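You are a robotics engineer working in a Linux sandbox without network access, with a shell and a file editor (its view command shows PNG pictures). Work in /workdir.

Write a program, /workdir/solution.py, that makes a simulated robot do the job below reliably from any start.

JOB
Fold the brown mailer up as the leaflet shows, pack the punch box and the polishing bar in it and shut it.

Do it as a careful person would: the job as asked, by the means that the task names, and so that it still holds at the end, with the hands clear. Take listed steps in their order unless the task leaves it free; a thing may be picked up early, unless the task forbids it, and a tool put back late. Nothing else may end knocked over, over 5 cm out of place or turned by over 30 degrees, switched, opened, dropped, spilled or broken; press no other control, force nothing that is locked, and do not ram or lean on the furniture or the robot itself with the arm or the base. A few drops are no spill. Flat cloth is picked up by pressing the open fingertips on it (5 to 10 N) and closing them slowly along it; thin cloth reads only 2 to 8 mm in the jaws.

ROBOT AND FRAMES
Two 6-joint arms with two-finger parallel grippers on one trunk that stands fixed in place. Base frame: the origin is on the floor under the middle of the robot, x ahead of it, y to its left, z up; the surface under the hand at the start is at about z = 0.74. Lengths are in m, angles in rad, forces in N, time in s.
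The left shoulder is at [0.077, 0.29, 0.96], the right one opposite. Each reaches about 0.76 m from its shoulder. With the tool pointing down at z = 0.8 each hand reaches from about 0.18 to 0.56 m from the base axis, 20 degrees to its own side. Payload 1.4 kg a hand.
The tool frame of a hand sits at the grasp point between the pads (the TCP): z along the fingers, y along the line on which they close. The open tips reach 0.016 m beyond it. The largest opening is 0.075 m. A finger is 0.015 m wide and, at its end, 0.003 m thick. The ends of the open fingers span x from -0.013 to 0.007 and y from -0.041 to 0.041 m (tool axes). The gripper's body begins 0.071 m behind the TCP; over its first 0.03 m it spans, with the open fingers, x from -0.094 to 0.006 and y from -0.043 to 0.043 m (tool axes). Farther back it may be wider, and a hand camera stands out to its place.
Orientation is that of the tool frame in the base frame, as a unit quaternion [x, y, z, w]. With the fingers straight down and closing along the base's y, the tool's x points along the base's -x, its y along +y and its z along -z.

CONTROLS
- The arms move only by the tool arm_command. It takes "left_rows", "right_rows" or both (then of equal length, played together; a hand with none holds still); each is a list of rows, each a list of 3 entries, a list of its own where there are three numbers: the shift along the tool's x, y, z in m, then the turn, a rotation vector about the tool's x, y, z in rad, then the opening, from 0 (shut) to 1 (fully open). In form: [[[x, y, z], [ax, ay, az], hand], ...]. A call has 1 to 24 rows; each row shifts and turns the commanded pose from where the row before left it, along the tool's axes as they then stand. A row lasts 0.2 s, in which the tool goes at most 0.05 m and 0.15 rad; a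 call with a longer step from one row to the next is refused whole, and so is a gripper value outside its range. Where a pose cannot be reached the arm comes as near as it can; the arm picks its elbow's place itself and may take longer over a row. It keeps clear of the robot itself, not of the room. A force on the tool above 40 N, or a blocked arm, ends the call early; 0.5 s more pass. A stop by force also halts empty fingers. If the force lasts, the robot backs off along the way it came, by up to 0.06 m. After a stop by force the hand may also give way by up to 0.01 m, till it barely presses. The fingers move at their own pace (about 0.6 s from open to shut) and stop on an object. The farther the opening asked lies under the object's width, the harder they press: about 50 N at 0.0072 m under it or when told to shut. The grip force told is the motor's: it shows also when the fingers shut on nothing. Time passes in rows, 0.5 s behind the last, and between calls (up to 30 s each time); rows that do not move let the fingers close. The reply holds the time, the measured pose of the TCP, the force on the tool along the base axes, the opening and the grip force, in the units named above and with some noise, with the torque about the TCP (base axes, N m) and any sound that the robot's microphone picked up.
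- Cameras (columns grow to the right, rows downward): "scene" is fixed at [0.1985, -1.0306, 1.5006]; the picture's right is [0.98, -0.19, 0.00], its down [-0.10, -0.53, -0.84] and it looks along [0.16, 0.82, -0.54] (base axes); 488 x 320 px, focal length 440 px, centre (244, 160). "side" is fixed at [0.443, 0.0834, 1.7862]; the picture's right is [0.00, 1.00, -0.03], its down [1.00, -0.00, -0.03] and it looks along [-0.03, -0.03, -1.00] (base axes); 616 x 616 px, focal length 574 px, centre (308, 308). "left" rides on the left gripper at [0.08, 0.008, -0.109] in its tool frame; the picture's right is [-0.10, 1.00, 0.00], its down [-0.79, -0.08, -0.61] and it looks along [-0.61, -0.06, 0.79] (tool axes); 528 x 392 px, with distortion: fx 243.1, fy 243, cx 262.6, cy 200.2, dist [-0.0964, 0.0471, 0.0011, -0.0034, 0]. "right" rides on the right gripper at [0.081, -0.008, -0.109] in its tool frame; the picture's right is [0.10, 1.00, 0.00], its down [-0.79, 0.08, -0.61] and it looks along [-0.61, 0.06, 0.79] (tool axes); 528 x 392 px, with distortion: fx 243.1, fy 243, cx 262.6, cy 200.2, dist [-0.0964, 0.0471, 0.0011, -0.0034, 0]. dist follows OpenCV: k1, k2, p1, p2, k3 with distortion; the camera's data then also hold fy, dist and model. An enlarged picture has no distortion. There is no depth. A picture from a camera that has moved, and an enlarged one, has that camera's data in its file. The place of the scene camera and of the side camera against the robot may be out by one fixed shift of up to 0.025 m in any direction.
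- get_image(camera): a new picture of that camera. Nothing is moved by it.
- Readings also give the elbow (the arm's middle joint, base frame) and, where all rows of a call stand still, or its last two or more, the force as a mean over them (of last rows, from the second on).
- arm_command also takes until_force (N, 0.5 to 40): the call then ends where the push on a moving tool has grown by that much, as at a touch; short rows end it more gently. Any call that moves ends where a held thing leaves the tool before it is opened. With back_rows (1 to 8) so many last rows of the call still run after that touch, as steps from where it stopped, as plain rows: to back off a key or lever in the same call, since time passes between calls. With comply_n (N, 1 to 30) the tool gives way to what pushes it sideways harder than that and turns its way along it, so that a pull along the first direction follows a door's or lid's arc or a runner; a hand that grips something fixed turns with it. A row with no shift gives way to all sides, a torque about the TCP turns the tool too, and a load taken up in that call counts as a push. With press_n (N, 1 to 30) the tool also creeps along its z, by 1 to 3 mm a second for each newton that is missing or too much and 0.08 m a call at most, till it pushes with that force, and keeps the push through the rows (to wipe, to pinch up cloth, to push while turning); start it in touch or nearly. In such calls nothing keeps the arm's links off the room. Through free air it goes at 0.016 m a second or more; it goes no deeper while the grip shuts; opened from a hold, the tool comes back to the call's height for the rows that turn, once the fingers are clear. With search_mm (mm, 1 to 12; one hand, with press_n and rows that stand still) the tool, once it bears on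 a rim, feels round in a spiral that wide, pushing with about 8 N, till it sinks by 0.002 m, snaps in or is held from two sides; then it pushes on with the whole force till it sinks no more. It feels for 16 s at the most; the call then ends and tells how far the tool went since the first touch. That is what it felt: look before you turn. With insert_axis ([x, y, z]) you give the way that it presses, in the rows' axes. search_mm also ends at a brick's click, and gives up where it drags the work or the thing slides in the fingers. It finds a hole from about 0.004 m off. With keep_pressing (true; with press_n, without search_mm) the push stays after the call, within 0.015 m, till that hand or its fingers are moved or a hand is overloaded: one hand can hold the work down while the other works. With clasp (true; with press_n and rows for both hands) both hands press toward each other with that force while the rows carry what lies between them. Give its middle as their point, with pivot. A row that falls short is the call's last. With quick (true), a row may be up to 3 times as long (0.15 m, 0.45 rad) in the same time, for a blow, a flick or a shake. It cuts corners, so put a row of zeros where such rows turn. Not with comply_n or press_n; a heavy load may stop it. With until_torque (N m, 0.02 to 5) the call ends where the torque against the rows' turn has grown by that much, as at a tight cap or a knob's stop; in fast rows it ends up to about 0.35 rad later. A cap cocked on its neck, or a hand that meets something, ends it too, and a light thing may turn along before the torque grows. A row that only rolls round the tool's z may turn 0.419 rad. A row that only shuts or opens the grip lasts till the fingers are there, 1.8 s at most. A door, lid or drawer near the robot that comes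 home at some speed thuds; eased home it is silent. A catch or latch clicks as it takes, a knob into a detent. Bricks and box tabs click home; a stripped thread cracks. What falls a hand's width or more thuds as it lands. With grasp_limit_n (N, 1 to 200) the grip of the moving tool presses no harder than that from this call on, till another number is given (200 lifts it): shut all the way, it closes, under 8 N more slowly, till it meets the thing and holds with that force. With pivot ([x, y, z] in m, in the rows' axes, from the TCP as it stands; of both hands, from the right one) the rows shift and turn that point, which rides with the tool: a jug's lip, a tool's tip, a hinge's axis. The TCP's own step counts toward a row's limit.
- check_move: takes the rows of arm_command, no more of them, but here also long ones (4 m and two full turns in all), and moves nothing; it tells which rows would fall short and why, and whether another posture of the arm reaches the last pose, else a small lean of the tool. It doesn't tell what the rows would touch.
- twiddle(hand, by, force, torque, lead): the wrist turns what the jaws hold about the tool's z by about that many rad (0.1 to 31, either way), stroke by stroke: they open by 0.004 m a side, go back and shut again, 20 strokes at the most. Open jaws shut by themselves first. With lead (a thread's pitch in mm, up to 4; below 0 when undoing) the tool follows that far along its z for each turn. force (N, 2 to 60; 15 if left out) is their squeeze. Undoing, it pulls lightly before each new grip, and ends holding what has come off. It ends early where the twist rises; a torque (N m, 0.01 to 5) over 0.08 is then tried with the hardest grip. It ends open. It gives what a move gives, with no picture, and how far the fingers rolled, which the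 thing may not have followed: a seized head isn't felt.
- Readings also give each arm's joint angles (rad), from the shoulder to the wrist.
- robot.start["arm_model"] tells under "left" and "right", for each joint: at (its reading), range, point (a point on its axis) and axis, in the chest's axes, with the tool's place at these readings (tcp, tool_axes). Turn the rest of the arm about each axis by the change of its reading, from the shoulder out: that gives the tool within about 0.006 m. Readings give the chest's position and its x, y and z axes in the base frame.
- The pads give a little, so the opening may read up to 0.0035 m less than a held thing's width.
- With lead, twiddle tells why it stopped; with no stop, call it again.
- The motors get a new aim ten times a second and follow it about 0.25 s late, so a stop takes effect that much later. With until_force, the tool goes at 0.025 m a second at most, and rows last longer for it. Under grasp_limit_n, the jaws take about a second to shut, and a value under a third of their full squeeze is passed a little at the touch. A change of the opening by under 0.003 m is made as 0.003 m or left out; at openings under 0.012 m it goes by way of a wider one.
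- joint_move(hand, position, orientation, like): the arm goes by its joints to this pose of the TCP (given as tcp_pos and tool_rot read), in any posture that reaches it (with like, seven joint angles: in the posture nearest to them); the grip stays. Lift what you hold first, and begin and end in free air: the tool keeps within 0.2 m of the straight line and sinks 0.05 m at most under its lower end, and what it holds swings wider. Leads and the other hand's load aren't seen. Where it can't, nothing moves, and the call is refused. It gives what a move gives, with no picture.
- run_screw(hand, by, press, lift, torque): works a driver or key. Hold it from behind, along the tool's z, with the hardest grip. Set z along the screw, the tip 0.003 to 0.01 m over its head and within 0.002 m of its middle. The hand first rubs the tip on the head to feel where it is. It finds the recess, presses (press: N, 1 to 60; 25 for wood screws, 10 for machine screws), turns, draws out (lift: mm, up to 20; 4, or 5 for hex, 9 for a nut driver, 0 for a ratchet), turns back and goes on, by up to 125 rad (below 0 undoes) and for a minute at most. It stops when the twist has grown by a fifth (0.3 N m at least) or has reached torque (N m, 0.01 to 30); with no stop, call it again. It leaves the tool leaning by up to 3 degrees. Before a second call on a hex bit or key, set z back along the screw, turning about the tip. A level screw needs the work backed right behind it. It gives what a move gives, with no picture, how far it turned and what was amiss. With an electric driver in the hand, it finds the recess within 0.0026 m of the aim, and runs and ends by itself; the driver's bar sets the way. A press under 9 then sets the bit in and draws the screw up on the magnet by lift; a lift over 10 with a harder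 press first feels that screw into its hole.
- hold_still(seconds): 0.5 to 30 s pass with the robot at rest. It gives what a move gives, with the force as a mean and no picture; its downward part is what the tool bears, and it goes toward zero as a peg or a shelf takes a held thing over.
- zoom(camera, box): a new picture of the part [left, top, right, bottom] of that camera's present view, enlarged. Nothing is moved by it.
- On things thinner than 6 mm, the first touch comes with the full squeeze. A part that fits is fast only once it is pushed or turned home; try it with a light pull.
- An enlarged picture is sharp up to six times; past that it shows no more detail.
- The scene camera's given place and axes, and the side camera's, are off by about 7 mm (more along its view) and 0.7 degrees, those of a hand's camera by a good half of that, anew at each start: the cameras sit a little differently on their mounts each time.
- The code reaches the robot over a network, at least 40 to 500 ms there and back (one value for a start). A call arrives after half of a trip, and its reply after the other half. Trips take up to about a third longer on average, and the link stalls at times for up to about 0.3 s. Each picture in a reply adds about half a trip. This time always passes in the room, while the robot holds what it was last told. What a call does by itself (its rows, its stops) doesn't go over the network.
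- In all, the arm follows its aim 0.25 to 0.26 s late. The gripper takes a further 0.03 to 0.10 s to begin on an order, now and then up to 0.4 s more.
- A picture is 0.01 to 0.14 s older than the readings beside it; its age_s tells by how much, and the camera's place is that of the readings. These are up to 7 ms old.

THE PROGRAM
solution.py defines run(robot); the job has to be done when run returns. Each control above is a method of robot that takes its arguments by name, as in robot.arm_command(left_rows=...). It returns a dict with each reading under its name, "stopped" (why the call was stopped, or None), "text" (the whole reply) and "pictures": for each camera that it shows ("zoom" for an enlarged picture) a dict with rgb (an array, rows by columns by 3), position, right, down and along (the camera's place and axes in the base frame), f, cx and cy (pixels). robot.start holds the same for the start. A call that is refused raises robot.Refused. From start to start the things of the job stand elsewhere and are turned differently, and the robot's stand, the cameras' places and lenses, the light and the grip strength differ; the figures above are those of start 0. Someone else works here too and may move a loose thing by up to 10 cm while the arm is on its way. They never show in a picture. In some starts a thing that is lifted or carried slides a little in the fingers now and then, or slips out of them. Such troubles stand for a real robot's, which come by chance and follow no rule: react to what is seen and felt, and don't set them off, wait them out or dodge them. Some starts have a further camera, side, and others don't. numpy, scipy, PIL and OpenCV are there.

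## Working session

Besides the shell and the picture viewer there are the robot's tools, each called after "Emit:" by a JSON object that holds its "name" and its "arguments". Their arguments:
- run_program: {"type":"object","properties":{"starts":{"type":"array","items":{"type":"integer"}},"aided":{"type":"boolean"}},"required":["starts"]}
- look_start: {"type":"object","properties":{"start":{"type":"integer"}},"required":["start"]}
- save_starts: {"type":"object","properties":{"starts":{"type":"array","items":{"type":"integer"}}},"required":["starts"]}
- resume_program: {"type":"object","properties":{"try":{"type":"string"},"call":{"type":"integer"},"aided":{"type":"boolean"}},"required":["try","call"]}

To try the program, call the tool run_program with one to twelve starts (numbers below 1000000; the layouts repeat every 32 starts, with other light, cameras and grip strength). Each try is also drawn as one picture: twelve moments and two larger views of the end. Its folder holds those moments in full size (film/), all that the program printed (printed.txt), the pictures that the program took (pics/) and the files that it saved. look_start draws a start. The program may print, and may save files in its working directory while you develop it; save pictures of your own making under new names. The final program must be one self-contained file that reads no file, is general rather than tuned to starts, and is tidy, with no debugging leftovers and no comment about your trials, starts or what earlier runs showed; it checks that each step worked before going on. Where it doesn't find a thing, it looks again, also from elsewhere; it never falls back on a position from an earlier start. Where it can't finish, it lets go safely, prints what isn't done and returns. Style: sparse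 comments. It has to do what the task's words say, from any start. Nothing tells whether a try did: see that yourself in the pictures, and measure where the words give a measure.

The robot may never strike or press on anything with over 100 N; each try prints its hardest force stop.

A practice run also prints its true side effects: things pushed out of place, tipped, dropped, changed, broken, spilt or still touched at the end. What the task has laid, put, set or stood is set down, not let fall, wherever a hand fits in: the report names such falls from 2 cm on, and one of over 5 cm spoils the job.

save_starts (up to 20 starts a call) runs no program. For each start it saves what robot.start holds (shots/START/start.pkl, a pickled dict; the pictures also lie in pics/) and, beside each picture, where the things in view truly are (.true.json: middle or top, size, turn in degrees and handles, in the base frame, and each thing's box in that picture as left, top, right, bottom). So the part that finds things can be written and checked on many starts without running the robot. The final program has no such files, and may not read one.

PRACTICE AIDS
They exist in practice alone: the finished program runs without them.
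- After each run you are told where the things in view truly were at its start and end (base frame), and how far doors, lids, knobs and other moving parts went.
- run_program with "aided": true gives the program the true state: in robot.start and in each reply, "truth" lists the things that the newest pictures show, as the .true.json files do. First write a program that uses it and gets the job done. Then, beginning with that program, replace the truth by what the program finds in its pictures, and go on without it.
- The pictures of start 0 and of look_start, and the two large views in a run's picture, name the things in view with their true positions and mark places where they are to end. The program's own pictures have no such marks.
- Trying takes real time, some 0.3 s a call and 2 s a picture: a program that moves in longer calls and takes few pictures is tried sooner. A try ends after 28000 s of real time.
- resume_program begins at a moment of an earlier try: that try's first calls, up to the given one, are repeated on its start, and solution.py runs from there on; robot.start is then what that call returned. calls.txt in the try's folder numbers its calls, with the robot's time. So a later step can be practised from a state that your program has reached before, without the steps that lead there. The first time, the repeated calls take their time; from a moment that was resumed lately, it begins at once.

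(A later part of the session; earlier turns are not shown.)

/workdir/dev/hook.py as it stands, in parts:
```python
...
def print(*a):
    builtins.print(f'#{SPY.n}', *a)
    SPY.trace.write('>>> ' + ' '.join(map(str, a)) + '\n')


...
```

Emit:
{"name": "run_program", "arguments": {"starts": [15,12,1], "aided": true}}

```text
start 15: the program ran to its end; ended at 639 s after 310 calls; force stops 0; side effects: none; picture: runs/064_start15/film.png
truly, at the start (base frame, m): brown mailer middle [0.432, 0.01, 0.741], turned -82.0 degrees; punch box middle [0.43, 0.319, 0.748], turned -140.0 degrees; brown mailer inside top [0.436, 0.011, 0.743], turned -82.0 degrees; polishing bar middle [0.533, -0.288, 0.748], turned -51.0 degrees; brown mailer left front ear middle [0.343, 0.093, 0.741], turned to -0.0 degrees (shut 90.0, open 0.0); brown mailer left outer wall middle [0.416, 0.117, 0.741], turned to -0.0 degrees (shut 90.0, open 0.0); brown mailer left wall top middle [0.411, 0.149, 0.741], turned to -0.0 degrees (shut 90.0, open 0.0); brown mailer left inner wall middle [0.407, 0.181, 0.741], turned to -0.0 degrees (shut 90.0, open 0.0); brown mailer front wall middle [0.356, -0.001, 0.741], turned to 0.0 degrees (shut 90.0, open 0.0); brown mailer left back ear middle [0.493, 0.116, 0.741], turned to 0.0 degrees (shut 90.0, open 0.0); brown mailer right front ear middle [0.372, -0.096, 0.741], turned to -0.0 degrees (shut 90.0, open 0.0); brown mailer back wall middle [0.509, 0.021, 0.741], turned to -0.0 degrees (shut 90.0, open 0.0); brown mailer right outer wall middle [0.448, -0.097, 0.741], turned to -0.0 degrees (shut 90.0, open 0.0); brown mailer left lid wing middle [0.57, 0.12, 0.741], turned to 0.0 degrees (shut 90.0, open 0.0);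 brown mailer right wall top middle [0.453, -0.129, 0.741], turned to -0.0 degrees (shut 90.0, open 0.0); brown mailer right back ear middle [0.521, -0.073, 0.741], turned to 0.0 degrees (shut 90.0, open 0.0)
truly, at the end (base frame, m): brown mailer middle [0.335, 0.019, 0.741], turned -93.0 degrees; punch box middle [0.487, 0.412, 0.748], turned 150.0 degrees; brown mailer inside top [0.339, 0.019, 0.743], turned -93.0 degrees; polishing bar middle [0.536, -0.358, 0.748], turned 0.0 degrees; brown mailer right inner wall middle [0.328, -0.117, 0.799], turned to 26.2 degrees (shut 90.0, open 0.0); brown mailer left inner wall middle [0.342, 0.192, 0.743], turned to 0.8 degrees (shut 90.0, open 0.0); brown mailer right wall top middle [0.329, -0.115, 0.768], turned to 40.4 degrees (shut 90.0, open 0.0); brown mailer left wall top middle [0.341, 0.16, 0.742], turned to 0.6 degrees (shut 90.0, open 0.0); brown mailer left lid wing middle [0.44, 0.103, 0.825], turned to -0.5 degrees (shut 90.0, open 0.0); brown mailer left front ear middle [0.306, 0.094, 0.773], turned to 94.2 degrees (shut 90.0, open 0.0); brown mailer right lid wing middle [0.432, -0.074, 0.825], turned to -1.0 degrees (shut 90.0, open 0.0); brown mailer left outer wall middle [0.339, 0.127, 0.742], turned to 0.5 degrees (shut 90.0, open 0.0); brown mailer left back ear middle [0.393, 0.092, 0.775], turned to 88.0 degrees (shut 90.0, open 0.0); brown mailer right outer wall middle [0.33, -0.086, 0.753], turned to 22.9 degrees (shut 90.0, open 0.0); brown mailer right back ear middle [0.387, -0.066, 0.774], turned to 66.7 degrees (shut 90.0, open 0.0); brown mailer right front ear middle [0.299, -0.053, 0.773], turned to 93.1 degrees (shut 90.0, open 0.0)
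truly, parts that move: brown mailer left front ear turns from 90 (shut) to 0 (open) degrees: -0 at the start, -1.8 to 162.9 on the way, 94.2 at the end; brown mailer left outer wall turns from 90 (shut) to 0 (open) degrees: -0 at the start, -0.1 to 8.3 on the way, 0.5 at the end; brown mailer left wall top turns from 90 (shut) to 0 (open) degrees: -0 at the start, -0.1 to 1.7 on the way, 0.6 at the end; brown mailer left inner wall turns from 90 (shut) to 0 (open) degrees: -0 at the start, -0.1 to 1.3 on the way, 0.8 at the end; brown mailer front wall turns from 90 (shut) to 0 (open) degrees: 0 at the start, 0 to 135.9 on the way, 79.5 at the end; brown mailer left back ear turns from 90 (shut) to 0 (open) degrees: 0 at the start, 0 to 152.7 on the way, 88 at the end; brown mailer right front ear turns from 90 (shut) to 0 (open) degrees: -0 at the start, -1.9 to 161.6 on the way, 93.1 at the end; brown mailer back wall turns from 90 (shut) to 0 (open) degrees: -0 at the start, -0.2 to 132.1 on the way, 41 at the end
#48 survey 434,5,-81.8 edge 0.302 widths 0.462 0.402 ['scene', 'side']  true 432,10,-81.5 pun err [ 0.1 -2.5  0.6] pol err [-0.9  1.6 -0.3]
#48 72s stage 0 find the blank and the items: ok
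#140 250s stage 1 raise the lid: ok
#157 297s stage 2 fold the front wall: ok
#173 343s stage 3 fold the back wall: ok
#192 389s stage 4 fold the left ears: ok
#212 438s stage 5 fold the right ears: ok
#307 631s stage 6 lock the right side wall: FAILED
#307 not done: lock the right side wall, lock the left side wall, pack the punch box, pack the polishing bar, fold the right wing, fold the tuck flap, fold the left wing, shut the lid

start 12: the program ran to its end; ended at 708 s after 329 calls; force stops 0; side effects: none; picture: runs/064_start12/film.png
truly, at the start (base frame, m): brown mailer middle [0.508, 0.185, 0.741], turned -173.0 degrees; punch box middle [0.52, 0.362, 0.748], turned -102.0 degrees; brown mailer inside top [0.509, 0.181, 0.743], turned -173.0 degrees; polishing bar middle [0.435, -0.172, 0.748], turned 123.0 degrees; brown mailer right lid wing middle [0.439, 0.024, 0.741], turned to 0.0 degrees (shut 90.0, open 0.0); brown mailer right back ear middle [0.423, 0.099, 0.741], turned to 0.0 degrees (shut 90.0, open 0.0); brown mailer right inner wall middle [0.337, 0.165, 0.741], turned to -0.0 degrees (shut 90.0, open 0.0); brown mailer right wall top middle [0.369, 0.169, 0.741], turned to -0.0 degrees (shut 90.0, open 0.0); brown mailer right outer wall middle [0.401, 0.173, 0.741], turned to -0.0 degrees (shut 90.0, open 0.0); brown mailer tuck flap middle [0.535, -0.037, 0.741], turned to -0.0 degrees (shut 90.0, open 0.0); brown mailer lid middle [0.527, 0.034, 0.741], turned to -0.0 degrees (shut 90.0, open 0.0); brown mailer back wall middle [0.518, 0.109, 0.741], turned to -0.0 degrees (shut 90.0, open 0.0); brown mailer right front ear middle [0.405, 0.249, 0.741], turned to -0.0 degrees (shut 90.0, open 0.0); battery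 cover middle [0.58, 0.735, 0.77], turned -90.0 degrees; brown mailer left lid wing middle [0.614, 0.045, 0.741], turned to 0.0 degrees (shut 90.0, open 0.0); brown mailer left back ear middle [0.612, 0.122, 0.741], turned to 0.0 degrees (shut 90.0, open 0.0)
truly, at the end (base frame, m): brown mailer middle [0.446, -0.026, 0.818], turned -94.0 degrees; punch box middle [0.524, 0.364, 0.748], turned -180.0 degrees; brown mailer inside top [0.444, -0.025, 0.814], turned -94.0 degrees; polishing bar middle [0.672, -0.275, 0.748], turned 150.0 degrees; brown mailer right front ear middle [0.48, -0.103, 0.821], turned to 89.4 degrees (shut 90.0, open 0.0); brown mailer right outer wall middle [0.464, -0.105, 0.798], turned to 89.5 degrees (shut 90.0, open 0.0); brown mailer right inner wall middle [0.465, -0.098, 0.798], turned to 84.5 degrees (shut 90.0, open 0.0); brown mailer right back ear middle [0.447, -0.099, 0.777], turned to 89.4 degrees (shut 90.0, open 0.0); brown mailer left outer wall middle [0.469, 0.073, 0.809], turned to 45.1 degrees (shut 90.0, open 0.0); brown mailer left inner wall middle [0.504, 0.122, 0.787], turned to -0.9 degrees (shut 90.0, open 0.0); brown mailer left wall top middle [0.489, 0.096, 0.797], turned to -12.0 degrees (shut 90.0, open 0.0); brown mailer right wall top middle [0.487, -0.102, 0.78], turned to 94.8 degrees (shut 90.0, open 0.0); brown mailer left front ear middle [0.49, 0.045, 0.826], turned to 92.4 degrees (shut 90.0, open 0.0); brown mailer left back ear middle [0.457, 0.05, 0.782], turned to 91.3 degrees (shut 90.0, open 0.0); brown mailer front wall middle [0.498, -0.03, 0.839], turned to 88.9 degrees (shut 90.0, open 0.0); brown mailer right lid wing middle [0.503, -0.115, 0.743], turned to 1.3 degrees (shut 90.0,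 open 0.0)
truly, parts that move: brown mailer right lid wing turns from 90 (shut) to 0 (open) degrees: 0 at the start, -5.9 to 2.9 on the way, 1.3 at the end; brown mailer right back ear turns from 90 (shut) to 0 (open) degrees: 0 at the start, 0 to 152.8 on the way, 89.4 at the end; brown mailer right inner wall turns from 90 (shut) to 0 (open) degrees: -0 at the start, -0.1 to 111.9 on the way, 84.5 at the end; brown mailer right wall top turns from 90 (shut) to 0 (open) degrees: -0 at the start, -0.1 to 95.7 on the way, 94.8 at the end; brown mailer right outer wall turns from 90 (shut) to 0 (open) degrees: -0 at the start, -0.7 to 90.7 on the way, 89.5 at the end; brown mailer tuck flap turns from 90 (shut) to 0 (open) degrees: -0 at the start, -12.8 to 19 on the way, 0.1 at the end; brown mailer lid turns from 90 (shut) to 0 (open) degrees: -0 at the start, -0 to 74.8 on the way, 40.6 at the end; brown mailer back wall turns from 90 (shut) to 0 (open) degrees: -0 at the start, -0.2 to 132.9 on the way, 88.5 at the end
#49 survey 507,186,-172.9 edge 0.350 widths 0.520 0.344 ['scene', 'side']  true 508,185,-173.2 pun err [ 0.  -2.  -0.6] pol err [ 0.8  3.2 -0.4]
#49 78s stage 0 find the blank and the items: ok
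#123 231s stage 1 raise the lid: ok
#139 279s stage 2 fold the front wall: ok
#155 327s stage 3 fold the back wall: ok
#174 375s stage 4 fold the left ears: ok
#194 428s stage 5 fold the right ears: ok
#223 488s stage 6 lock the right side wall: ok
#326 699s stage 7 lock the left side wall: FAILED
#326 not done: lock the left side wall, pack the punch box, pack the polishing bar, fold the right wing, fold the tuck flap, fold the left wing, shut the lid

start 1: the program ran to its end; ended at 810 s after 396 calls; force stops 1, the hardest at 40 N; side effects: none; picture: runs/064_start1/film.png
truly, at the start (base frame, m): brown mailer middle [0.453, -0.016, 0.741], turned 11.0 degrees; punch box middle [0.335, 0.335, 0.748], turned -161.0 degrees; brown mailer inside top [0.452, -0.013, 0.743], turned 11.0 degrees; polishing bar middle [0.556, -0.209, 0.748], turned -111.0 degrees; brown mailer tuck flap middle [0.41, 0.203, 0.741], turned to -0.0 degrees (shut 90.0, open 0.0); brown mailer left lid wing middle [0.337, 0.116, 0.741], turned to 0.0 degrees (shut 90.0, open 0.0); brown mailer lid middle [0.424, 0.133, 0.741], turned to -0.0 degrees (shut 90.0, open 0.0); brown mailer left back ear middle [0.345, 0.039, 0.741], turned to 0.0 degrees (shut 90.0, open 0.0); brown mailer back wall middle [0.438, 0.059, 0.741], turned to -0.0 degrees (shut 90.0, open 0.0); brown mailer right lid wing middle [0.51, 0.15, 0.741], turned to 0.0 degrees (shut 90.0, open 0.0); brown mailer right back ear middle [0.532, 0.076, 0.741], turned to 0.0 degrees (shut 90.0, open 0.0); brown mailer left outer wall middle [0.347, -0.037, 0.741], turned to -0.0 degrees (shut 90.0, open 0.0); brown mailer left wall top middle [0.315, -0.044, 0.741], turned to -0.0 degrees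 (shut 90.0, open 0.0); brown mailer left inner wall middle [0.283, -0.05, 0.741], turned to -0.0 degrees (shut 90.0, open 0.0); brown mailer right outer wall middle [0.559, 0.004, 0.741], turned to -0.0 degrees (shut 90.0, open 0.0); white tray middle [0.45, -0.56, 0.752], turned -90.0 degrees
truly, at the end (base frame, m): brown mailer middle [0.315, 0.002, 0.741], turned -25.0 degrees; punch box middle [0.322, 0.028, 0.751], turned -24.0 degrees; brown mailer inside top [0.317, 0.005, 0.743], turned -25.0 degrees; polishing bar middle [0.342, 0.013, 0.768], turned -26.0 degrees; brown mailer left lid wing middle [0.262, 0.052, 0.845], turned to 82.5 degrees (shut 90.0, open 0.0); brown mailer lid middle [0.334, 0.042, 0.846], turned to 2.5 degrees (shut 90.0, open 0.0); brown mailer tuck flap middle [0.322, 0.017, 0.895], turned to 79.9 degrees (shut 90.0, open 0.0); brown mailer left back ear middle [0.258, 0.058, 0.769], turned to 89.4 degrees (shut 90.0, open 0.0); brown mailer left wall top middle [0.247, 0.033, 0.8], turned to 92.9 degrees (shut 90.0, open 0.0); brown mailer right front ear middle [0.372, -0.055, 0.769], turned to 89.4 degrees (shut 90.0, open 0.0); brown mailer right wall top middle [0.383, -0.03, 0.801], turned to 79.4 degrees (shut 90.0, open 0.0); brown mailer right lid wing middle [0.385, -0.005, 0.845], turned to 91.0 degrees (shut 90.0, open 0.0); brown mailer back wall middle [0.335, 0.044, 0.771], turned to 90.5 degrees (shut 90.0, open 0.0); brown mailer front wall middle [0.295, -0.042, 0.771], turned to 89.8 degrees (shut 90.0, open 0.0); brown mailer left outer wall middle [0.244, 0.035, 0.771], turned to 89.5 degrees (shut 90.0, open 0.0); brown mailer left inner wall middle [0.25, 0.032, 0.771], turned to 86.3 degrees (shut 90.0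, open 0.0)
truly, parts that move: brown mailer tuck flap turns from 90 (shut) to 0 (open) degrees: -0 at the start, -14 to 140.7 on the way, 79.9 at the end; brown mailer left lid wing turns from 90 (shut) to 0 (open) degrees: 0 at the start, -0.6 to 156.4 on the way, 82.5 at the end; brown mailer lid turns from 90 (shut) to 0 (open) degrees: -0 at the start, -18.7 to 43.2 on the way, 2.5 at the end; brown mailer left back ear turns from 90 (shut) to 0 (open) degrees: 0 at the start, 0 to 153.3 on the way, 89.4 at the end; brown mailer back wall turns from 90 (shut) to 0 (open) degrees: -0 at the start, -0.2 to 134.1 on the way, 90.5 at the end; brown mailer right lid wing turns from 90 (shut) to 0 (open) degrees: 0 at the start, -0.3 to 161.3 on the way, 91 at the end; brown mailer right back ear turns from 90 (shut) to 0 (open) degrees: 0 at the start, -1.2 to 160.1 on the way, 89.4 at the end; brown mailer left outer wall turns from 90 (shut) to 0 (open) degrees: -0 at the start, -0.1 to 90.4 on the way, 89.5 at the end
#48 survey 444,-14,11.3 edge 0.242 widths 0.470 0.396 ['scene', 'side']  true 453,-16,11.1 pun err [ 1.1 -2.6  0.5] pol err [0.4 1.4 0.3]
#48 73s stage 0 find the blank and the items: ok
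#97 184s stage 1 raise the lid: ok
#99 fold the front wall: stopped in row 22 (right hand): the force on the tool passed its limit at 40 N (the readings are from after the stop); the commanded pose is now the measured one
#122 248s stage 2 fold the front wall: ok
#138 295s stage 3 fold the back wall: ok
#157 344s stage 4 fold the left ears: ok
#176 391s stage 5 fold the right ears: ok
#205 450s stage 6 lock the right side wall: ok
#244 521s stage 7 lock the left side wall: ok
#265 565s stage 8 pack the punch box: ok
#296 627s stage 9 pack the polishing bar: ok
#319 665s stage 10 fold the right wing: ok
#333 690s stage 11 fold the tuck flap: ok
#352 729s stage 12 fold the left wing: ok
#354 shut the lid: stopped in row 17 (left hand): the held thing left the tool; the commanded pose is now the measured one
#365 shut the lid: row 7 (row 7: the arm would meet the robot's body; short by 0.006 m and 0.07 rad)
#376 shut the lid: row 2 (row 2: the arm would meet the robot's body; short by 0.005 m and 0.052 rad)
#386 shut the lid: stopped in row 4 (left hand): the held thing left the tool; the commanded pose is now the measured one
#393 803s stage 13 shut the lid: FAILED
#393 not done: shut the lid
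```

```bash
cd /workdir; cat > tr.py <<'P'
"""tr.py run from to [all]"""
import sys,re
run,a,b=sys.argv[1],int(sys.argv[2]),int(sys.argv[3]); n=0
for l in open(f'/workdir/runs/{run}/trace.txt'):
    l=l.rstrip(); m=re.match(r'#(\d+) (\d+)s (\S*) ?(.*)',l)
    if m:
        n=int(m[1])
        if not a<=n<=b or (m[4] in('left','right','scene','side') or m[3].startswith(('visit','retire')) and '=' not in m[4] and '(' not in m[4]) and len(sys.argv)<5: continue
        w=[x for x in m[3].split('<') if not x.endswith(':')] or [m[3].split(':')[0]]
        print(n,'<'.join(w[:2]),m[4].replace('-0,','0,').replace(',-0 ',',0 ').replace('| ','',1).replace('; the commanded pose is now the measured one','')[:230])
    elif a<=n<=b: print(l[:150])
P
python3 tr.py 064_start15 193 245; cat a.txt b.txt | grep -v "park.*\]" | grep -v " ok " | cut -c1-150
```

```text
193 pinch:67<fold_ears:276 438,1,-90.0 |l -38,-55,31 e0,0,-1 F-1,-2,1 o2
194 pinch:67<fold_ears:276 438,1,-90.0 |l -38,-55,31 e0,0,-1 F-1,-2,2 o2
195 fold_ears:280 438,-1,-90.1 front=84 |l -40,-52,31 e-1,0,-2 F0,-1,7 o2
196 fold_ear:309<fold_ears:287 438,-1,-89.6 feR=49 |l -40,-52,31 e0,0,-2 F0,-2,7 o2 |r 102,-25,20 e1,11,3 F2,-2,5 o0
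197 fold_ear:309<fold_ears:287 438,-1,-89.6 feR=100 |l -40,-52,31 e0,0,-2 F0,-3,8 o2 |r 73,-11,22 e-4,2,3 F2,-2,2 o0
198 fold_ear:309<fold_ears:287 438,-1,-89.6 feR=158 |l -40,-52,31 e0,0,-2 F0,-2,8 o2 |r 48,-32,19 e-3,-7,-2 F1,0,1 o0
199 fold_ear:310<fold_ears:287 438,-1,-89.7 feR=162 |l -40,-52,31 e0,0,-2 F0,-2,8 o2 |r 47,-34,19 e-3,-9,-2 F1,-1,1 o0
200 fold_ear:313<fold_ears:287 438,-1,-89.7 feR=93 |l -40,-52,31 e0,0,-2 F-1,-2,8 o2 |r 134,-14,48 e1,0,-1 F-2,3,-6 o0
201 fold_ear:309<fold_ears:287 438,-1,-89.8 front=89 back=72 beR=35 tilt4 |l -40,-51,31 e0,0,-2 F-2,-2,6 o2 |r 102,36,19 e-3,-5,0 F1,10,-6 o0
202 fold_ear:309<fold_ears:287 438,-1,-89.8 front=84 beR=102 |l -40,-52,31 e0,0,-2 F-1,-1,8 o2 |r 72,24,24 e-5,-3,1 F1,2,-2 o0
203 fold_ear:309<fold_ears:287 438,-1,-89.8 back=66 beR=158 |l -40,-52,31 e0,0,-2 F0,-2,6 o2 |r 48,34,16 e0,6,3 F2,-5,3 o0
204 fold_ear:310<fold_ears:287 438,-1,-89.7 beR=161 |l -40,-52,31 e0,0,-2 F0,-2,7 o2 |r 46,36,16 e-1,7,4 F1,-1,0 o0
205 fold_ear:313<fold_ears:287 438,-1,-89.7 beR=93 |l -40,-52,31 e0,0,-2 F-1,-2,8 o2 |r 134,28,54 e1,0,0 F0,2,-4 o0
206 fold_ears:291 438,0,-89.2 front=80 |l -77,-65,89 e0,1,-1 F4,4,-1 o22 |r 135,26,103 e1,-1,-1 F-1,1,-2 o0
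look 438,-0,-89.2 front=80 back=66 feR=93 beR=93 (0.0s)
>>> 438s stage 5 fold the right ears: ok
213 pinch:67<hold_lid:102 438,0,-89.3 |l -79,75,112 e-23,0,14 F-1,-1,2 o35
214 pinch:67<hold_lid:102 438,0,-89.3 |l -56,74,95 e0,-1,-2 F-1,-2,0 o2
216 carry:111<hold_lid:104 440,-2,-86.5 |l -58,74,96 e1,0,-2 F0,3,0 o2
look 441,-2,-86.3 (0.0s)
222 roll:339<fold_side:323 436,0,-86.4 back=70 lid=18 tilt13 |l -56,47,123 e0,-1,-4 F1,10,-2 o2
223 roll:342<fold_side:323 437,0,-85.2 tilt13 |r 193,24,3 e0,0,-3 F5,13,-6 o0
224 roll:345<fold_side:323 439,0,-86.5 oR=9 tR=5 iR=4 |l -57,73,96 e0,-3,-1 F0,-1,-1 o2 |r 189,26,20 e0,0,0 F1,3,-2 o0
225 upright:121<roll:347 437,0,-86.0 back=80 lid=12 |l -58,53,96 e-2,4,-6 F-3,-6,10 o2 |r 190,26,20 e0,0,0 F3,2,-1 o0
226 roll:350<fold_side:323 436,1,-86.2 oR=86 tR=7 iR=6 |l -57,54,97 e-2,4,-6 F0,1,9 o2 |r 81,8,104 e-3,-3,0 F1,2,-1 o0
227 roll:352<fold_side:323 436,1,-86.2 oR=91 |l -57,54,96 e-2,4,-6 F-1,0,9 o2 |r 96,10,86 e-4,-1,2 F0,0,1 o60
228 roll:356<fold_side:323 436,1,-86.2 feR=101 beR=101 tR=79 iR=26 |l -57,54,96 e-2,4,-6 F0,0,10 o2 |r 69,6,39 e2,-4,-4 F1,-2,3 o64
229 roll:356<fold_side:323 436,1,-86.2 feR=93 beR=93 tR=81 iR=71 |l -57,54,96 e-2,4,-6 F-1,0,9 o2 |r 75,8,29 e7,-2,-5 F1,-4,3 o38
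230 seat:364<fold_side:327 436,1,-86.2 feR=90 beR=90 oR=89 iR=80 |l -57,54,96 e-2,4,-6 F1,1,9 o2 |r 70,9,26 e0,4,1 F0,1,3 o24
231 seat:368<fold_side:327 436,1,-86.2 tR=69 iR=111 |l -57,54,96 e-2,4,-6 F0,0,10 o2 |r 77,9,26 e0,4,4 F0,1,2 o9
232 seat:371<fold_side:327 436,1,-86.2 iR=99 |l -57,54,96 e-2,4,-6 F0,1,10 o2 |r 73,8,21 e-4,4,4 F-1,-2,2 o20
233 seat:375<fold_side:327 436,1,-86.2 iR=110 |l -57,54,96 e-2,4,-6 F0,0,10 o2 |r 77,8,21 e-1,4,4 F2,-2,2 o9
234 seat:377<fold_side:327 436,0,-85.5 tR=70 |l -58,54,96 e-2,4,-6 F0,1,10 o2 |r 76,8,21 e-1,4,7 F-1,-2,3 o9
235 seat:380<fold_side:327 406,-1,-83.3 back=78 lid=30 beR=88 oR=85 tR=53 iR=80 tilt21 |l -56,73,88 e-6,-10,-14 F0,1,8 o2 |r 71,-4,74 e-7,6,3 F-3,5,-3 o30
236 lock:390<fold_side:329 403,-3,-82.0 lid=35 beR=90 oR=90 tR=62 iR=118 wL=-3 tilt31 |l -58,75,86 e-7,-12,-17 F1,1,6 o2 |r 76,7,85 e0,-25,-20 F-1,-3,-6 o8
237 visit 371,-6,-81.3 back=70 lid=43 feR=87 tR=42 iR=69 oL=4 tilt35 |l -61,89,74 e-14,-31,-28 F0,1,6 o2 |r 51,-11,176 e0,0,-1 F-1,3,0 o75
look 370,-6,-81.5 back=70 lid=43 feR=87 beR=90 tR=42 iR=69 oL=4 wL=-2 (0.0s)
242 carry:107<hold_lid:104 369,-4,-81.9 beR=88 tilt35 |l -60,90,73 e-14,-31,-29 F0,0,6 o2 |r 283,-102,237 e-1,-1,-2 F-1,3,-3 o75
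243 carry:111<hold_lid:104 417,-15,-86.0 lid=26 oL=6 tilt7 |l -68,63,99 e1,-4,-3 F1,2,0 o2
244 roll:339<fold_side:323 414,-13,-88.5 back=77 oL=4 wL=-1 tilt13 |l -68,34,120 e0,-1,-3 F1,9,-3 o2
245 roll:342<fold_side:323 415,-12,-88.5 oR=51 tilt13 |r 176,58,4 e-1,1,-2 F2,7,-2 o0
    park pun 7->NONE
    park pun -1->NONE
    park pun -1->NONE
    park pun 7->NONE
    park pun 7->NONE
```

```bash
cd /workdir; python3 tr.py 064_start12 201 262 | cut -c1-200
```

```text
look 442,-2,-86.5 (0.0s)
204 roll:339<fold_side:323 434,0,-86.4 back=72 lid=16 tilt13 |l -56,44,124 e0,-2,-3 F2,5,-2 o2
205 roll:342<fold_side:323 435,0,-85.6 tilt13 |r 194,26,4 e1,-2,-2 F2,-1,-1 o0
206 roll:345<fold_side:323 438,1,-86.4 back=69 oR=8 tR=5 iR=5 |l -57,72,98 e-1,-2,0 F-1,-9,0 o2 |r 192,25,22 e1,-1,1 F1,0,0 o0
207 upright:121<roll:347 438,0,-85.9 back=82 lid=10 |l -57,50,97 e-2,2,-5 F-1,-5,9 o2 |r 192,23,22 e1,-1,1 F0,-1,-2 o0
208 roll:350<fold_side:323 437,1,-86.0 oR=85 tR=7 iR=6 |l -57,51,98 e-2,2,-5 F0,0,8 o2 |r 81,6,105 e-2,-4,1 F1,4,-1 o0
209 roll:352<fold_side:323 437,1,-86.0 beR=92 oR=91 |l -57,51,98 e-2,2,-5 F1,0,8 o2 |r 96,7,86 e-4,-2,2 F0,-7,2 o60
210 roll:356<fold_side:323 437,1,-86.1 tR=82 iR=25 |l -57,51,98 e-2,2,-5 F1,0,9 o2 |r 70,4,38 e4,-5,-5 F1,2,4 o66
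211 roll:356<fold_side:323 437,1,-85.9 feR=89 beR=89 oR=89 tR=85 iR=70 |l -57,51,98 e-2,2,-5 F0,0,9 o2 |r 77,6,29 e10,-3,-5 F1,-2,3 o38
212 seat:364<fold_side:327 437,0,-85.9 iR=74 |l -57,51,98 e-2,2,-5 F1,-1,10 o2 |r 69,6,28 e-1,3,3 F0,1,1 o25
213 seat:368<fold_side:327 437,1,-85.9 tR=69 iR=111 |l -57,51,98 e-2,2,-5 F0,0,10 o2 |r 76,7,27 e0,3,5 F-1,0,3 o9
214 seat:371<fold_side:327 437,1,-85.9 tR=71 iR=99 |l -57,51,98 e-2,2,-5 F0,0,9 o2 |r 75,8,21 e-3,4,4 F-1,0,1 o20
215 seat:375<fold_side:327 437,1,-85.9 tR=68 iR=112 |l -57,51,98 e-2,2,-5 F2,0,10 o2 |r 77,7,20 e-1,4,3 F-1,-1,2 o9
216 seat:377<fold_side:327 436,1,-85.9 tR=79 iR=102 |l -57,51,98 e-2,1,-4 F0,2,9 o2 |r 76,7,7 e-2,3,-7 F1,0,-3 o9
217 seat:380<fold_side:327 433,0,-85.9 |l -57,53,98 e-2,0,-5 F0,1,10 o2 |r 78,-34,69 e1,0,-1 F-2,4,-2 o30
218 lock:390<fold_side:329 434,0,-85.7 back=88 lid=6 tR=82 iR=97 tilt3 |l -58,50,98 e-2,-2,-5 F1,1,10 o2 |r 75,6,105 e1,0,0 F0,-1,-2 o0 heard=click
219 visit 434,0,-86.0 front=88 tilt3 |l -58,49,98 e-2,-2,-5 F0,0,11 o2 |r 102,-108,251 e0,2,2 F-2,0,0 o75
look 434,-0,-86.0 front=88 lid=6 feR=89 tR=82 (0.0s)
>>> 488s stage 6 lock the right side wall: ok
225 carry:111<hold_lid:97 435,0,-89.6 lid=13 tilt4 |l -57,47,102 e-1,-1,0 F0,-7,1 o2
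226 let_go:127<hold_lid:98 435,0,-90.5 |l -126,41,143 e-2,-1,-1 F3,-7,-1 o34
look 435,-0,-90.5 lid=14 (0.0s)
233 pinch:67<hold_lid:102 436,0,-90.7 |r 55,40,101 e-1,0,-1 F0,-2,0 o2
235 carry:111<hold_lid:104 440,0,-93.7 tilt1 |r 56,40,101 e0,-1,-1 F0,3,0 o2
look 440,-0,-93.8 (0.0s)
241 roll:339<fold_side:323 430,-2,-94.4 lid=15 tilt13 |r 55,18,119 e1,-1,-3 F-1,7,-2 o2
242 roll:342<fold_side:323 431,-2,-95.2 tilt14 |l -191,25,3 e1,-3,-3 F-3,5,-3 o0
243 roll:345<fold_side:323 434,0,-93.4 oL=10 tL=6 iL=5 tilt3 |l -187,28,21 e1,-2,0 F-1,1,0 o0 |r 57,43,101 e1,-4,-1 F2,-6,0 o2
244 upright:121<roll:347 435,-1,-92.8 lid=12 tilt9 |l -187,29,21 e1,-2,0 F-1,0,-2 o0 |r 58,51,97 e2,1,-5 F0,-3,10 o2
245 roll:350<fold_side:323 429,-9,-93.6 lid=14 wR=3 oL=72 tL=-4 iL=-5 wL=-3 tilt13 |l -110,20,92 e-21,4,-12 F-7,2,0 o0 |r 56,56,96 e8,0,-6 F3,-2,12 o2
246 roll:352<fold_side:323 404,-17,-96.0 lid=33 oL=74 wL=-16 tilt36 |l -134,37,72 e-17,1,-13 F-4,3,-1 o60 |r 53,71,86 e19,-11,-16 F5,0,10 o2
247 roll:356<fold_side:323 401,-25,-91.6 lid=54 wR=-2 tL=-7 tilt61 |l -119,42,24 e-30,-4,-19 F-6,4,2 o66 |r 62,59,66 e30,-23,-36 F5,2,6 o2
248 roll:356<fold_side:323 402,-26,-93.4 lid=60 tR=85 iR=94 oL=63 tL=4 iL=4 wL=-9 tilt67 |l -145,40,22 e-53,-2,-12 F-9,-2,3 o37 |r 62,58,61 e34,-25,-42 F5,0,4 o2
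249 seat:364<fold_side:327 398,-36,-93.9 lid=64 tR=89 iR=90 wL=-11 tilt73 |l -150,44,23 e-45,5,-2 F-8,1,4 o24 |r 62,55,54 e44,-30,-48 F7,-1,6 o2
250 seat:368<fold_side:327 396,-34,-93.1 oL=68 tL=-6 iL=-5 tilt73 |l -138,48,21 e-28,5,-1 F-6,0,1 o0 |r 62,55,54 e42,-32,-48 F6,1,4 o2
251 seat:371<fold_side:327 396,-36,-93.5 lid=66 oL=63 tL=4 iL=4 wL=-13 tilt76 |l -144,48,19 e-32,7,2 F-6,1,3 o19 |r 62,54,52 e44,-34,-51 F8,-1,4 o2
252 seat:375<fold_side:327 395,-35,-93.4 tR=90 iR=89 wL=-10 tilt76 |l -141,50,19 e-29,7,2 F-6,0,2 o8 |r 62,54,52 e43,-34,-51 F7,0,5 o2
253 seat:377<fold_side:327 395,-36,-93.9 lid=70 tR=93 iR=87 tilt79 |l -143,40,5 e-30,-1,-9 F-8,-2,0 o8 |r 62,52,49 e44,-36,-54 F6,1,4 o2
254 seat:380<fold_side:327 385,-27,-91.4 lid=66 wR=-0 oL=66 tL=-3 iL=-2 tilt76 |l -119,13,68 e-14,-2,-2 F1,3,-2 o30 |r 64,54,51 e35,-43,-51 F4,0,4 o2
255 lock:390<fold_side:329 392,-23,-94.1 wR=-2 tL=-0 wL=-7 tilt76 |l -107,39,98 e-10,-7,-7 F-3,-3,-3 o0 |r 62,54,52 e32,-39,-51 F3,0,4 o2
look 387,-22,-86.1 lid=65 tR=93 iR=86 oL=64 tL=-0 iL=-2 wL=-7 (0.0s)
262 carry:111<hold_lid:104 424,8,-88.6 lid=33 tilt27 |r 71,52,98 e3,-2,-4 F1,2,-1 o2
```

```bash
cd /workdir; python3 tr.py 064_start1 183 244 | cut -c1-200 | sed -E 's/<fold_side:[0-9]+//'
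```

```text
look 435,-4,-86.1 (0.0s)
186 roll:339 432,1,-86.4 back=72 tilt12 |l -57,46,121 e-2,-2,-7 F2,7,-1 o2
187 roll:342 433,1,-85.5 tilt12 |r 193,21,5 e-1,-2,-1 F-3,-10,3 o0
188 roll:345 437,1,-86.5 back=69 oR=9 tR=6 iR=5 tilt1 |l -57,72,95 e-2,-3,-3 F-3,1,2 o2 |r 191,21,21 e-1,-2,0 F0,0,0 o0
189 upright:121<roll:347 437,1,-86.2 back=82 lid=9 |l -59,51,95 e-4,2,-8 F-1,-3,9 o2 |r 191,20,21 e-1,-2,0 F1,1,-2 o0
190 roll:350 436,1,-86.1 oR=85 |l -59,52,95 e-4,2,-8 F0,0,10 o2 |r 83,3,103 e-2,-2,-1 F1,3,-2 o0
191 roll:352 436,1,-86.1 beR=96 oR=91 tR=8 iR=7 |l -59,52,95 e-4,2,-8 F-1,0,9 o2 |r 95,2,85 e-6,-3,1 F-1,0,2 o60
192 roll:356 436,1,-86.0 feR=97 tR=80 iR=30 |l -59,52,95 e-4,2,-8 F0,-1,9 o2 |r 71,-1,35 e3,-5,-8 F2,1,7 o66
193 roll:356 436,1,-86.0 feR=89 beR=89 oR=88 tR=84 iR=70 |l -59,52,95 e-4,2,-8 F0,0,8 o2 |r 77,0,30 e7,-4,-4 F3,-6,5 o38
194 seat:364 436,1,-86.0 feR=91 iR=75 |l -59,52,95 e-4,2,-8 F0,-1,9 o2 |r 71,1,28 e-1,2,3 F1,-1,4 o25
195 seat:368 436,1,-86.0 tR=70 iR=110 |l -59,52,94 e-4,2,-8 F-1,-1,10 o2 |r 77,1,27 e-1,2,5 F0,-1,4 o9
196 seat:371 436,1,-86.0 feR=89 tR=72 iR=96 |l -59,52,94 e-4,2,-8 F0,0,9 o2 |r 74,2,21 e-5,4,4 F-2,0,2 o20
197 seat:375 436,1,-86.0 tR=69 iR=111 |l -59,52,94 e-4,2,-8 F0,1,9 o2 |r 78,2,21 e-1,4,4 F-1,-1,3 o9
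198 seat:377 434,0,-85.9 tR=79 iR=101 tilt1 |l -59,53,94 e-4,1,-8 F0,1,8 o2 |r 77,3,8 e-1,3,-6 F-5,6,-7 o9
199 seat:380 434,0,-85.9 |l -59,53,94 e-4,1,-8 F-1,1,10 o2 |r 79,-44,68 e1,-3,-3 F1,2,-5 o30
200 lock:390 435,0,-85.8 back=88 lid=5 tR=82 iR=98 tilt3 |l -59,50,94 e-4,-2,-8 F-1,0,10 o2 |r 76,0,105 e0,0,0 F-2,5,-2 o0 heard=click
201 visit 434,0,-85.8 front=88 tilt3 |l -59,50,94 e-4,-2,-8 F0,1,10 o2 |r 85,-152,224 e0,-2,1 F-1,1,2 o75
look 434,0,-85.8 front=88 lid=5 feR=89 beR=89 tR=82 iR=98 (0.0s)
>>> 450s stage 6 lock the right side wall: ok
207 carry:111<hold_lid:97 435,-1,-90.1 lid=12 tilt3 |l -57,48,100 e0,0,-2 F0,6,0 o2
208 let_go:127<hold_lid:98 436,-2,-90.0 |l -128,43,140 e-2,0,-4 F2,-6,-1 o34
look 436,-2,-90.1 lid=13 (0.0s)
215 pinch:67<hold_lid:102 434,-1,-90.7 |r 56,42,99 e-1,-1,-3 F0,-2,1 o2
217 carry:111<hold_lid:104 437,2,-93.9 tilt1 |r 56,43,100 e-2,-2,-2 F-1,8,-3 o2
look 437,2,-93.9 (0.0s)
223 roll:339 429,0,-95.4 lid=14 tilt13 |r 55,21,118 e0,-2,-4 F-2,3,-3 o2
224 roll:342 429,0,-95.7 tilt13 |l -195,21,2 e-2,-4,-4 F-3,4,-2 o0
225 roll:345 433,-1,-93.7 oL=8 tL=5 iL=5 tilt3 |l -192,24,19 e-2,-4,-2 F-1,1,-3 o0 |r 58,46,99 e3,-2,-2 F0,-7,2 o2
226 upright:121<roll:347 433,0,-94.3 lid=8 tilt7 |l -192,22,19 e-2,-4,-2 F-1,-1,0 o0 |r 58,52,94 e3,-1,-8 F2,-5,10 o2
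227 roll:350 432,0,-95.0 oL=87 tilt6 |l -81,5,101 e3,-5,-3 F-1,3,0 o0 |r 57,53,94 e3,-2,-8 F1,-1,9 o2
228 roll:352 432,0,-95.0 oL=90 tL=9 iL=8 tilt6 |l -95,7,84 e4,-3,-1 F-1,0,1 o60 |r 57,53,94 e3,-2,-8 F1,-2,9 o2
229 roll:356 432,0,-94.8 lid=4 tL=99 iL=18 tilt4 |l -71,0,33 e-5,-9,-10 F0,2,3 o66 |r 58,52,95 e3,-3,-8 F1,0,10 o2
230 roll:356 431,0,-94.9 lid=-1 iL=59 |l -78,2,25 e-11,-9,-9 F-2,-4,2 o38 |r 58,50,95 e3,-6,-7 F0,0,10 o2
231 seat:364 431,0,-94.8 feL=90 |l -69,5,23 e1,0,-2 F1,0,3 o25 |r 58,50,95 e3,-6,-7 F1,0,10 o2
232 seat:368 431,0,-94.9 tL=77 iL=91 |l -72,4,24 e4,0,2 F-1,-1,4 o16 |r 58,50,95 e3,-7,-7 F1,0,10 o2
233 seat:371 431,0,-94.9 tL=82 iL=86 |l -72,6,18 e5,1,1 F0,-1,2 o20 |r 58,50,95 e3,-7,-7 F1,0,11 o2
234 seat:368 431,0,-94.8 tL=71 iL=110 |l -76,6,19 e0,1,1 F-1,-1,3 o9 |r 58,50,95 e3,-7,-7 F1,0,11 o2
235 seat:371 431,0,-94.8 iL=106 |l -78,3,15 e-1,-1,-2 F1,0,1 o20 |r 58,50,95 e3,-7,-7 F0,1,11 o2
236 seat:375 431,0,-94.8 iL=110 |l -76,4,15 e1,-1,-2 F1,0,2 o9 |r 58,50,95 e3,-7,-7 F1,0,11 o2
237 seat:377 431,0,-94.7 tL=86 iL=94 |l -75,4,6 e1,-1,-8 F1,2,-4 o9 |r 58,49,95 e3,-7,-7 F1,1,11 o2 heard=click
238 seat:380 431,0,-94.7 |l -78,-38,67 e-2,-2,-4 F4,7,-4 o30 |r 58,49,95 e3,-7,-7 F1,1,12 o2
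239 lock:390 431,0,-94.7 tL=95 iL=85 |l -75,5,102 e-1,0,-2 F1,-1,-3 o0 |r 57,49,95 e3,-7,-7 F0,0,11 o2
240 visit 431,0,-94.7 back=89 |l -14,-90,188 e0,0,-2 F-1,0,-2 o75 |r 57,49,95 e2,-7,-7 F1,-1,10 o2
look 431,0,-94.7 feL=89 tL=95 iL=85 (0.0s)
>>> 521s stage 7 lock the left side wall: ok
```

```bash
cd /workdir; python3 tr.py 064_start1 97 104 | cut -c1-220;  python3 tr.py 064_start1 320 356 | cut -c1-200 | grep -v "^look"
```

```text
look 408,-26,-2.2 (0.0s)
>>> 184s stage 1 raise the lid: ok
98 fold_front:212 408,-23,-2.6 lid=12 tilt12 |l -3,147,4 e-2,-1,0 F-3,2,6 o0
99 pinch:67<fold_front:214 407,-24,-2.8 tilt10 |l -1,146,6 e1,-2,2 F0,0,-1 o0 |r -30,-76,31 e-1,-5,-1 F0,-1,-1 o60 stopped=stopped in row 22 (right hand): the force on the tool passed its limit at 40 N (the readings are 
>>> fold the front wall: stopped in row 22 (right hand): the force on the tool passed its limit at 40 N (the readings are from after the stop); the co
100 recover:657 409,-20,-0.8 |l -7,167,87 e-1,2,-2 F0,0,-2 o0 |r -53,-120,92 e-1,0,-1 F0,3,-4 o75
320 pinch:67<pinch_tuck:569 421,0,-83.8 |l -59,45,94 e-3,-5,-9 F1,2,10 o2 |r 18,50,181 e-1,0,-2 F1,-1,0 o2
321 fold_tuck:577 421,0,-83.9 tuck=71 pun(0.434, 0.006, 0.751, -81.0, 0) pol(0.432, -0.005, 0.768, -87.0, 0) |l -59,45,94 e-3,-5,-9 F0,1,11 o2 |r 18,20,162 e-1,2,0 F-1,2,3 o2
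322 fold_tuck:585 420,0,-84.1 tuck=69 |l -59,45,94 e-3,-5,-8 F-1,1,10 o2 |r 21,11,151 e0,1,0 F0,1,3 o32
323 sweep:81<fold_tuck:586 420,0,-84.1 tuck=82 |l -59,45,94 e-3,-5,-8 F0,3,11 o2 |r 21,8,142 e0,1,2 F0,1,6 o33
324 sweep:81<fold_tuck:586 420,0,-84.1 tuck=103 |l -59,45,94 e-3,-6,-9 F1,3,11 o2 |r 22,8,130 e2,2,0 F2,-3,8 o33
325 sweep:81<fold_tuck:586 421,-1,-83.9 tuck=126 |l -60,44,94 e-3,-6,-9 F1,3,10 o2 |r 22,13,120 e2,4,1 F1,-3,4 o32
326 fold_tuck:587 421,-1,-83.9 pol(0.432, -0.005, 0.768, -86.0, 0) |l -60,44,94 e-3,-6,-9 F1,3,11 o2 |r 22,13,120 e2,4,1 F0,-2,4 o32
327 fold_tuck:589 421,-1,-83.8 tuck=70 |l -60,45,94 e-3,-5,-9 F-1,0,11 o2 |r 19,12,156 e-1,0,0 F-1,0,-3 o32
328 fold_tuck:591 420,-1,-84.1 |l -60,45,94 e-3,-5,-9 F-1,1,11 o2 |r 56,-21,168 e0,-1,0 F-2,4,-1 o32
329 visit 420,-1,-84.0 front=90 |l -60,45,94 e-3,-5,-9 F1,1,10 o2 |r 83,-69,226 e-2,0,-1 F1,-7,-4 o75
>>> 690s stage 11 fold the tuck flap: ok
334 pinch:67<pinch_tuck:569 420,-1,-84.0 |l -60,45,94 e-3,-5,-9 F1,1,9 o2 |r 42,5,168 e24,-23,10 F2,-1,-2 o30
335 pinch:67<pinch_tuck:569 420,-1,-84.0 |l -60,45,94 e-3,-5,-9 F0,0,10 o2 |r 17,29,159 e-1,1,1 F2,-2,2 o2
336 fold_last_wing:599 420,-1,-84.0 |l -60,45,94 e-3,-5,-9 F1,0,10 o2 |r 17,28,155 e-1,0,-3 F4,-4,11 o2
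337 let_go:127<fold_last_wing:601 420,0,-84.0 |l -127,50,143 e-3,1,-2 F2,0,-3 o34 |r 18,28,156 e-1,0,-3 F3,-4,9 o2
338 sweep:81<fold_wing:548 420,0,-84.1 wL=35 pol(0.432, -0.005, 0.768, -87.0, 0) |l -94,33,107 e2,-4,0 F-1,5,0 o0 |r 17,29,156 e-1,1,-2 F4,-3,7 o2
339 sweep:81<fold_wing:548 420,0,-84.1 wL=56 pun(0.434, 0.007, 0.751, -81.0, 0) |l -88,32,105 e0,-3,-2 F-2,3,1 o16 |r 17,29,156 e-2,1,-2 F2,0,6 o2
340 sweep:81<fold_wing:548 420,0,-84.1 wL=69 |l -80,37,104 e-2,0,-3 F-2,-2,2 o31 |r 17,29,156 e-2,1,-2 F2,-1,6 o2
341 sweep:81<fold_wing:548 420,0,-84.1 back=90 wL=86 |l -71,42,105 e0,2,-2 F-2,-5,1 o41 |r 17,29,156 e-2,0,-2 F2,0,5 o2
342 sweep:81<fold_wing:548 420,0,-84.1 wL=101 |l -63,40,104 e-1,1,-2 F-5,-1,1 o44 |r 17,28,156 e-2,0,-2 F2,1,6 o2
343 fold_wing:550<fold_last_wing:603 420,0,-83.9 wL=156 |l -42,43,93 e-4,-1,-6 F-3,-3,2 o14 |r 19,29,156 e0,1,-3 F1,0,6 o2
344 fold_wing:551<fold_last_wing:603 420,0,-84.1 pun(0.434, 0.006, 0.751, -81.0, 0) |r 19,29,156 e0,1,-3 F0,-1,6 o2
345 fold_wing:554<fold_last_wing:603 420,0,-83.9 wL=89 |l -139,44,113 e-2,0,-4 F3,-5,1 o46 |r 19,29,156 e0,1,-3 F0,0,6 o2
346 fold_last_wing:605 420,0,-83.9 lid=6 |r 54,-6,169 e0,-1,-2 F-2,3,-4 o34
>>> 729s stage 12 fold the left wing: ok
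354 shut:618 408,-24,-82.0 lid=-7 tuck=115 pun(0.434, -0.017, 0.751, -79.0, 0) pol(0.432, -0.028, 0.768, -85.0, 0) |l -42,32,122 e0,7,-1 F-1,0,0 o50 stopped=stopped in row 17 (left hand): the held thi
>>> shut the lid: stopped in row 17 (left hand): the held thing left the tool; the commanded pose is now the measured one
355 recover:657 398,55,-95.9 lid=-15 tuck=113 tilt19 pun(0.429, 0.067, 0.796, -87.0, 19) pol(0.424, 0.052, 0.809, -93.0, 19) |l -16,34,179 e-6,-3,-14 F0,-1,-8 o51 |r 384,-65,282 e0,0,1 F-2,0,-1 o75
356 visit 301,44,-25.0 lid=-1 tuck=70 tR=80 pun(0.314, 0.059, 0.751, -20.0, 0) pol(0.332, 0.041, 0.768, -25.0, 0) |l -12,23,271 e-1,-1,0 F2,1,0 o75
```

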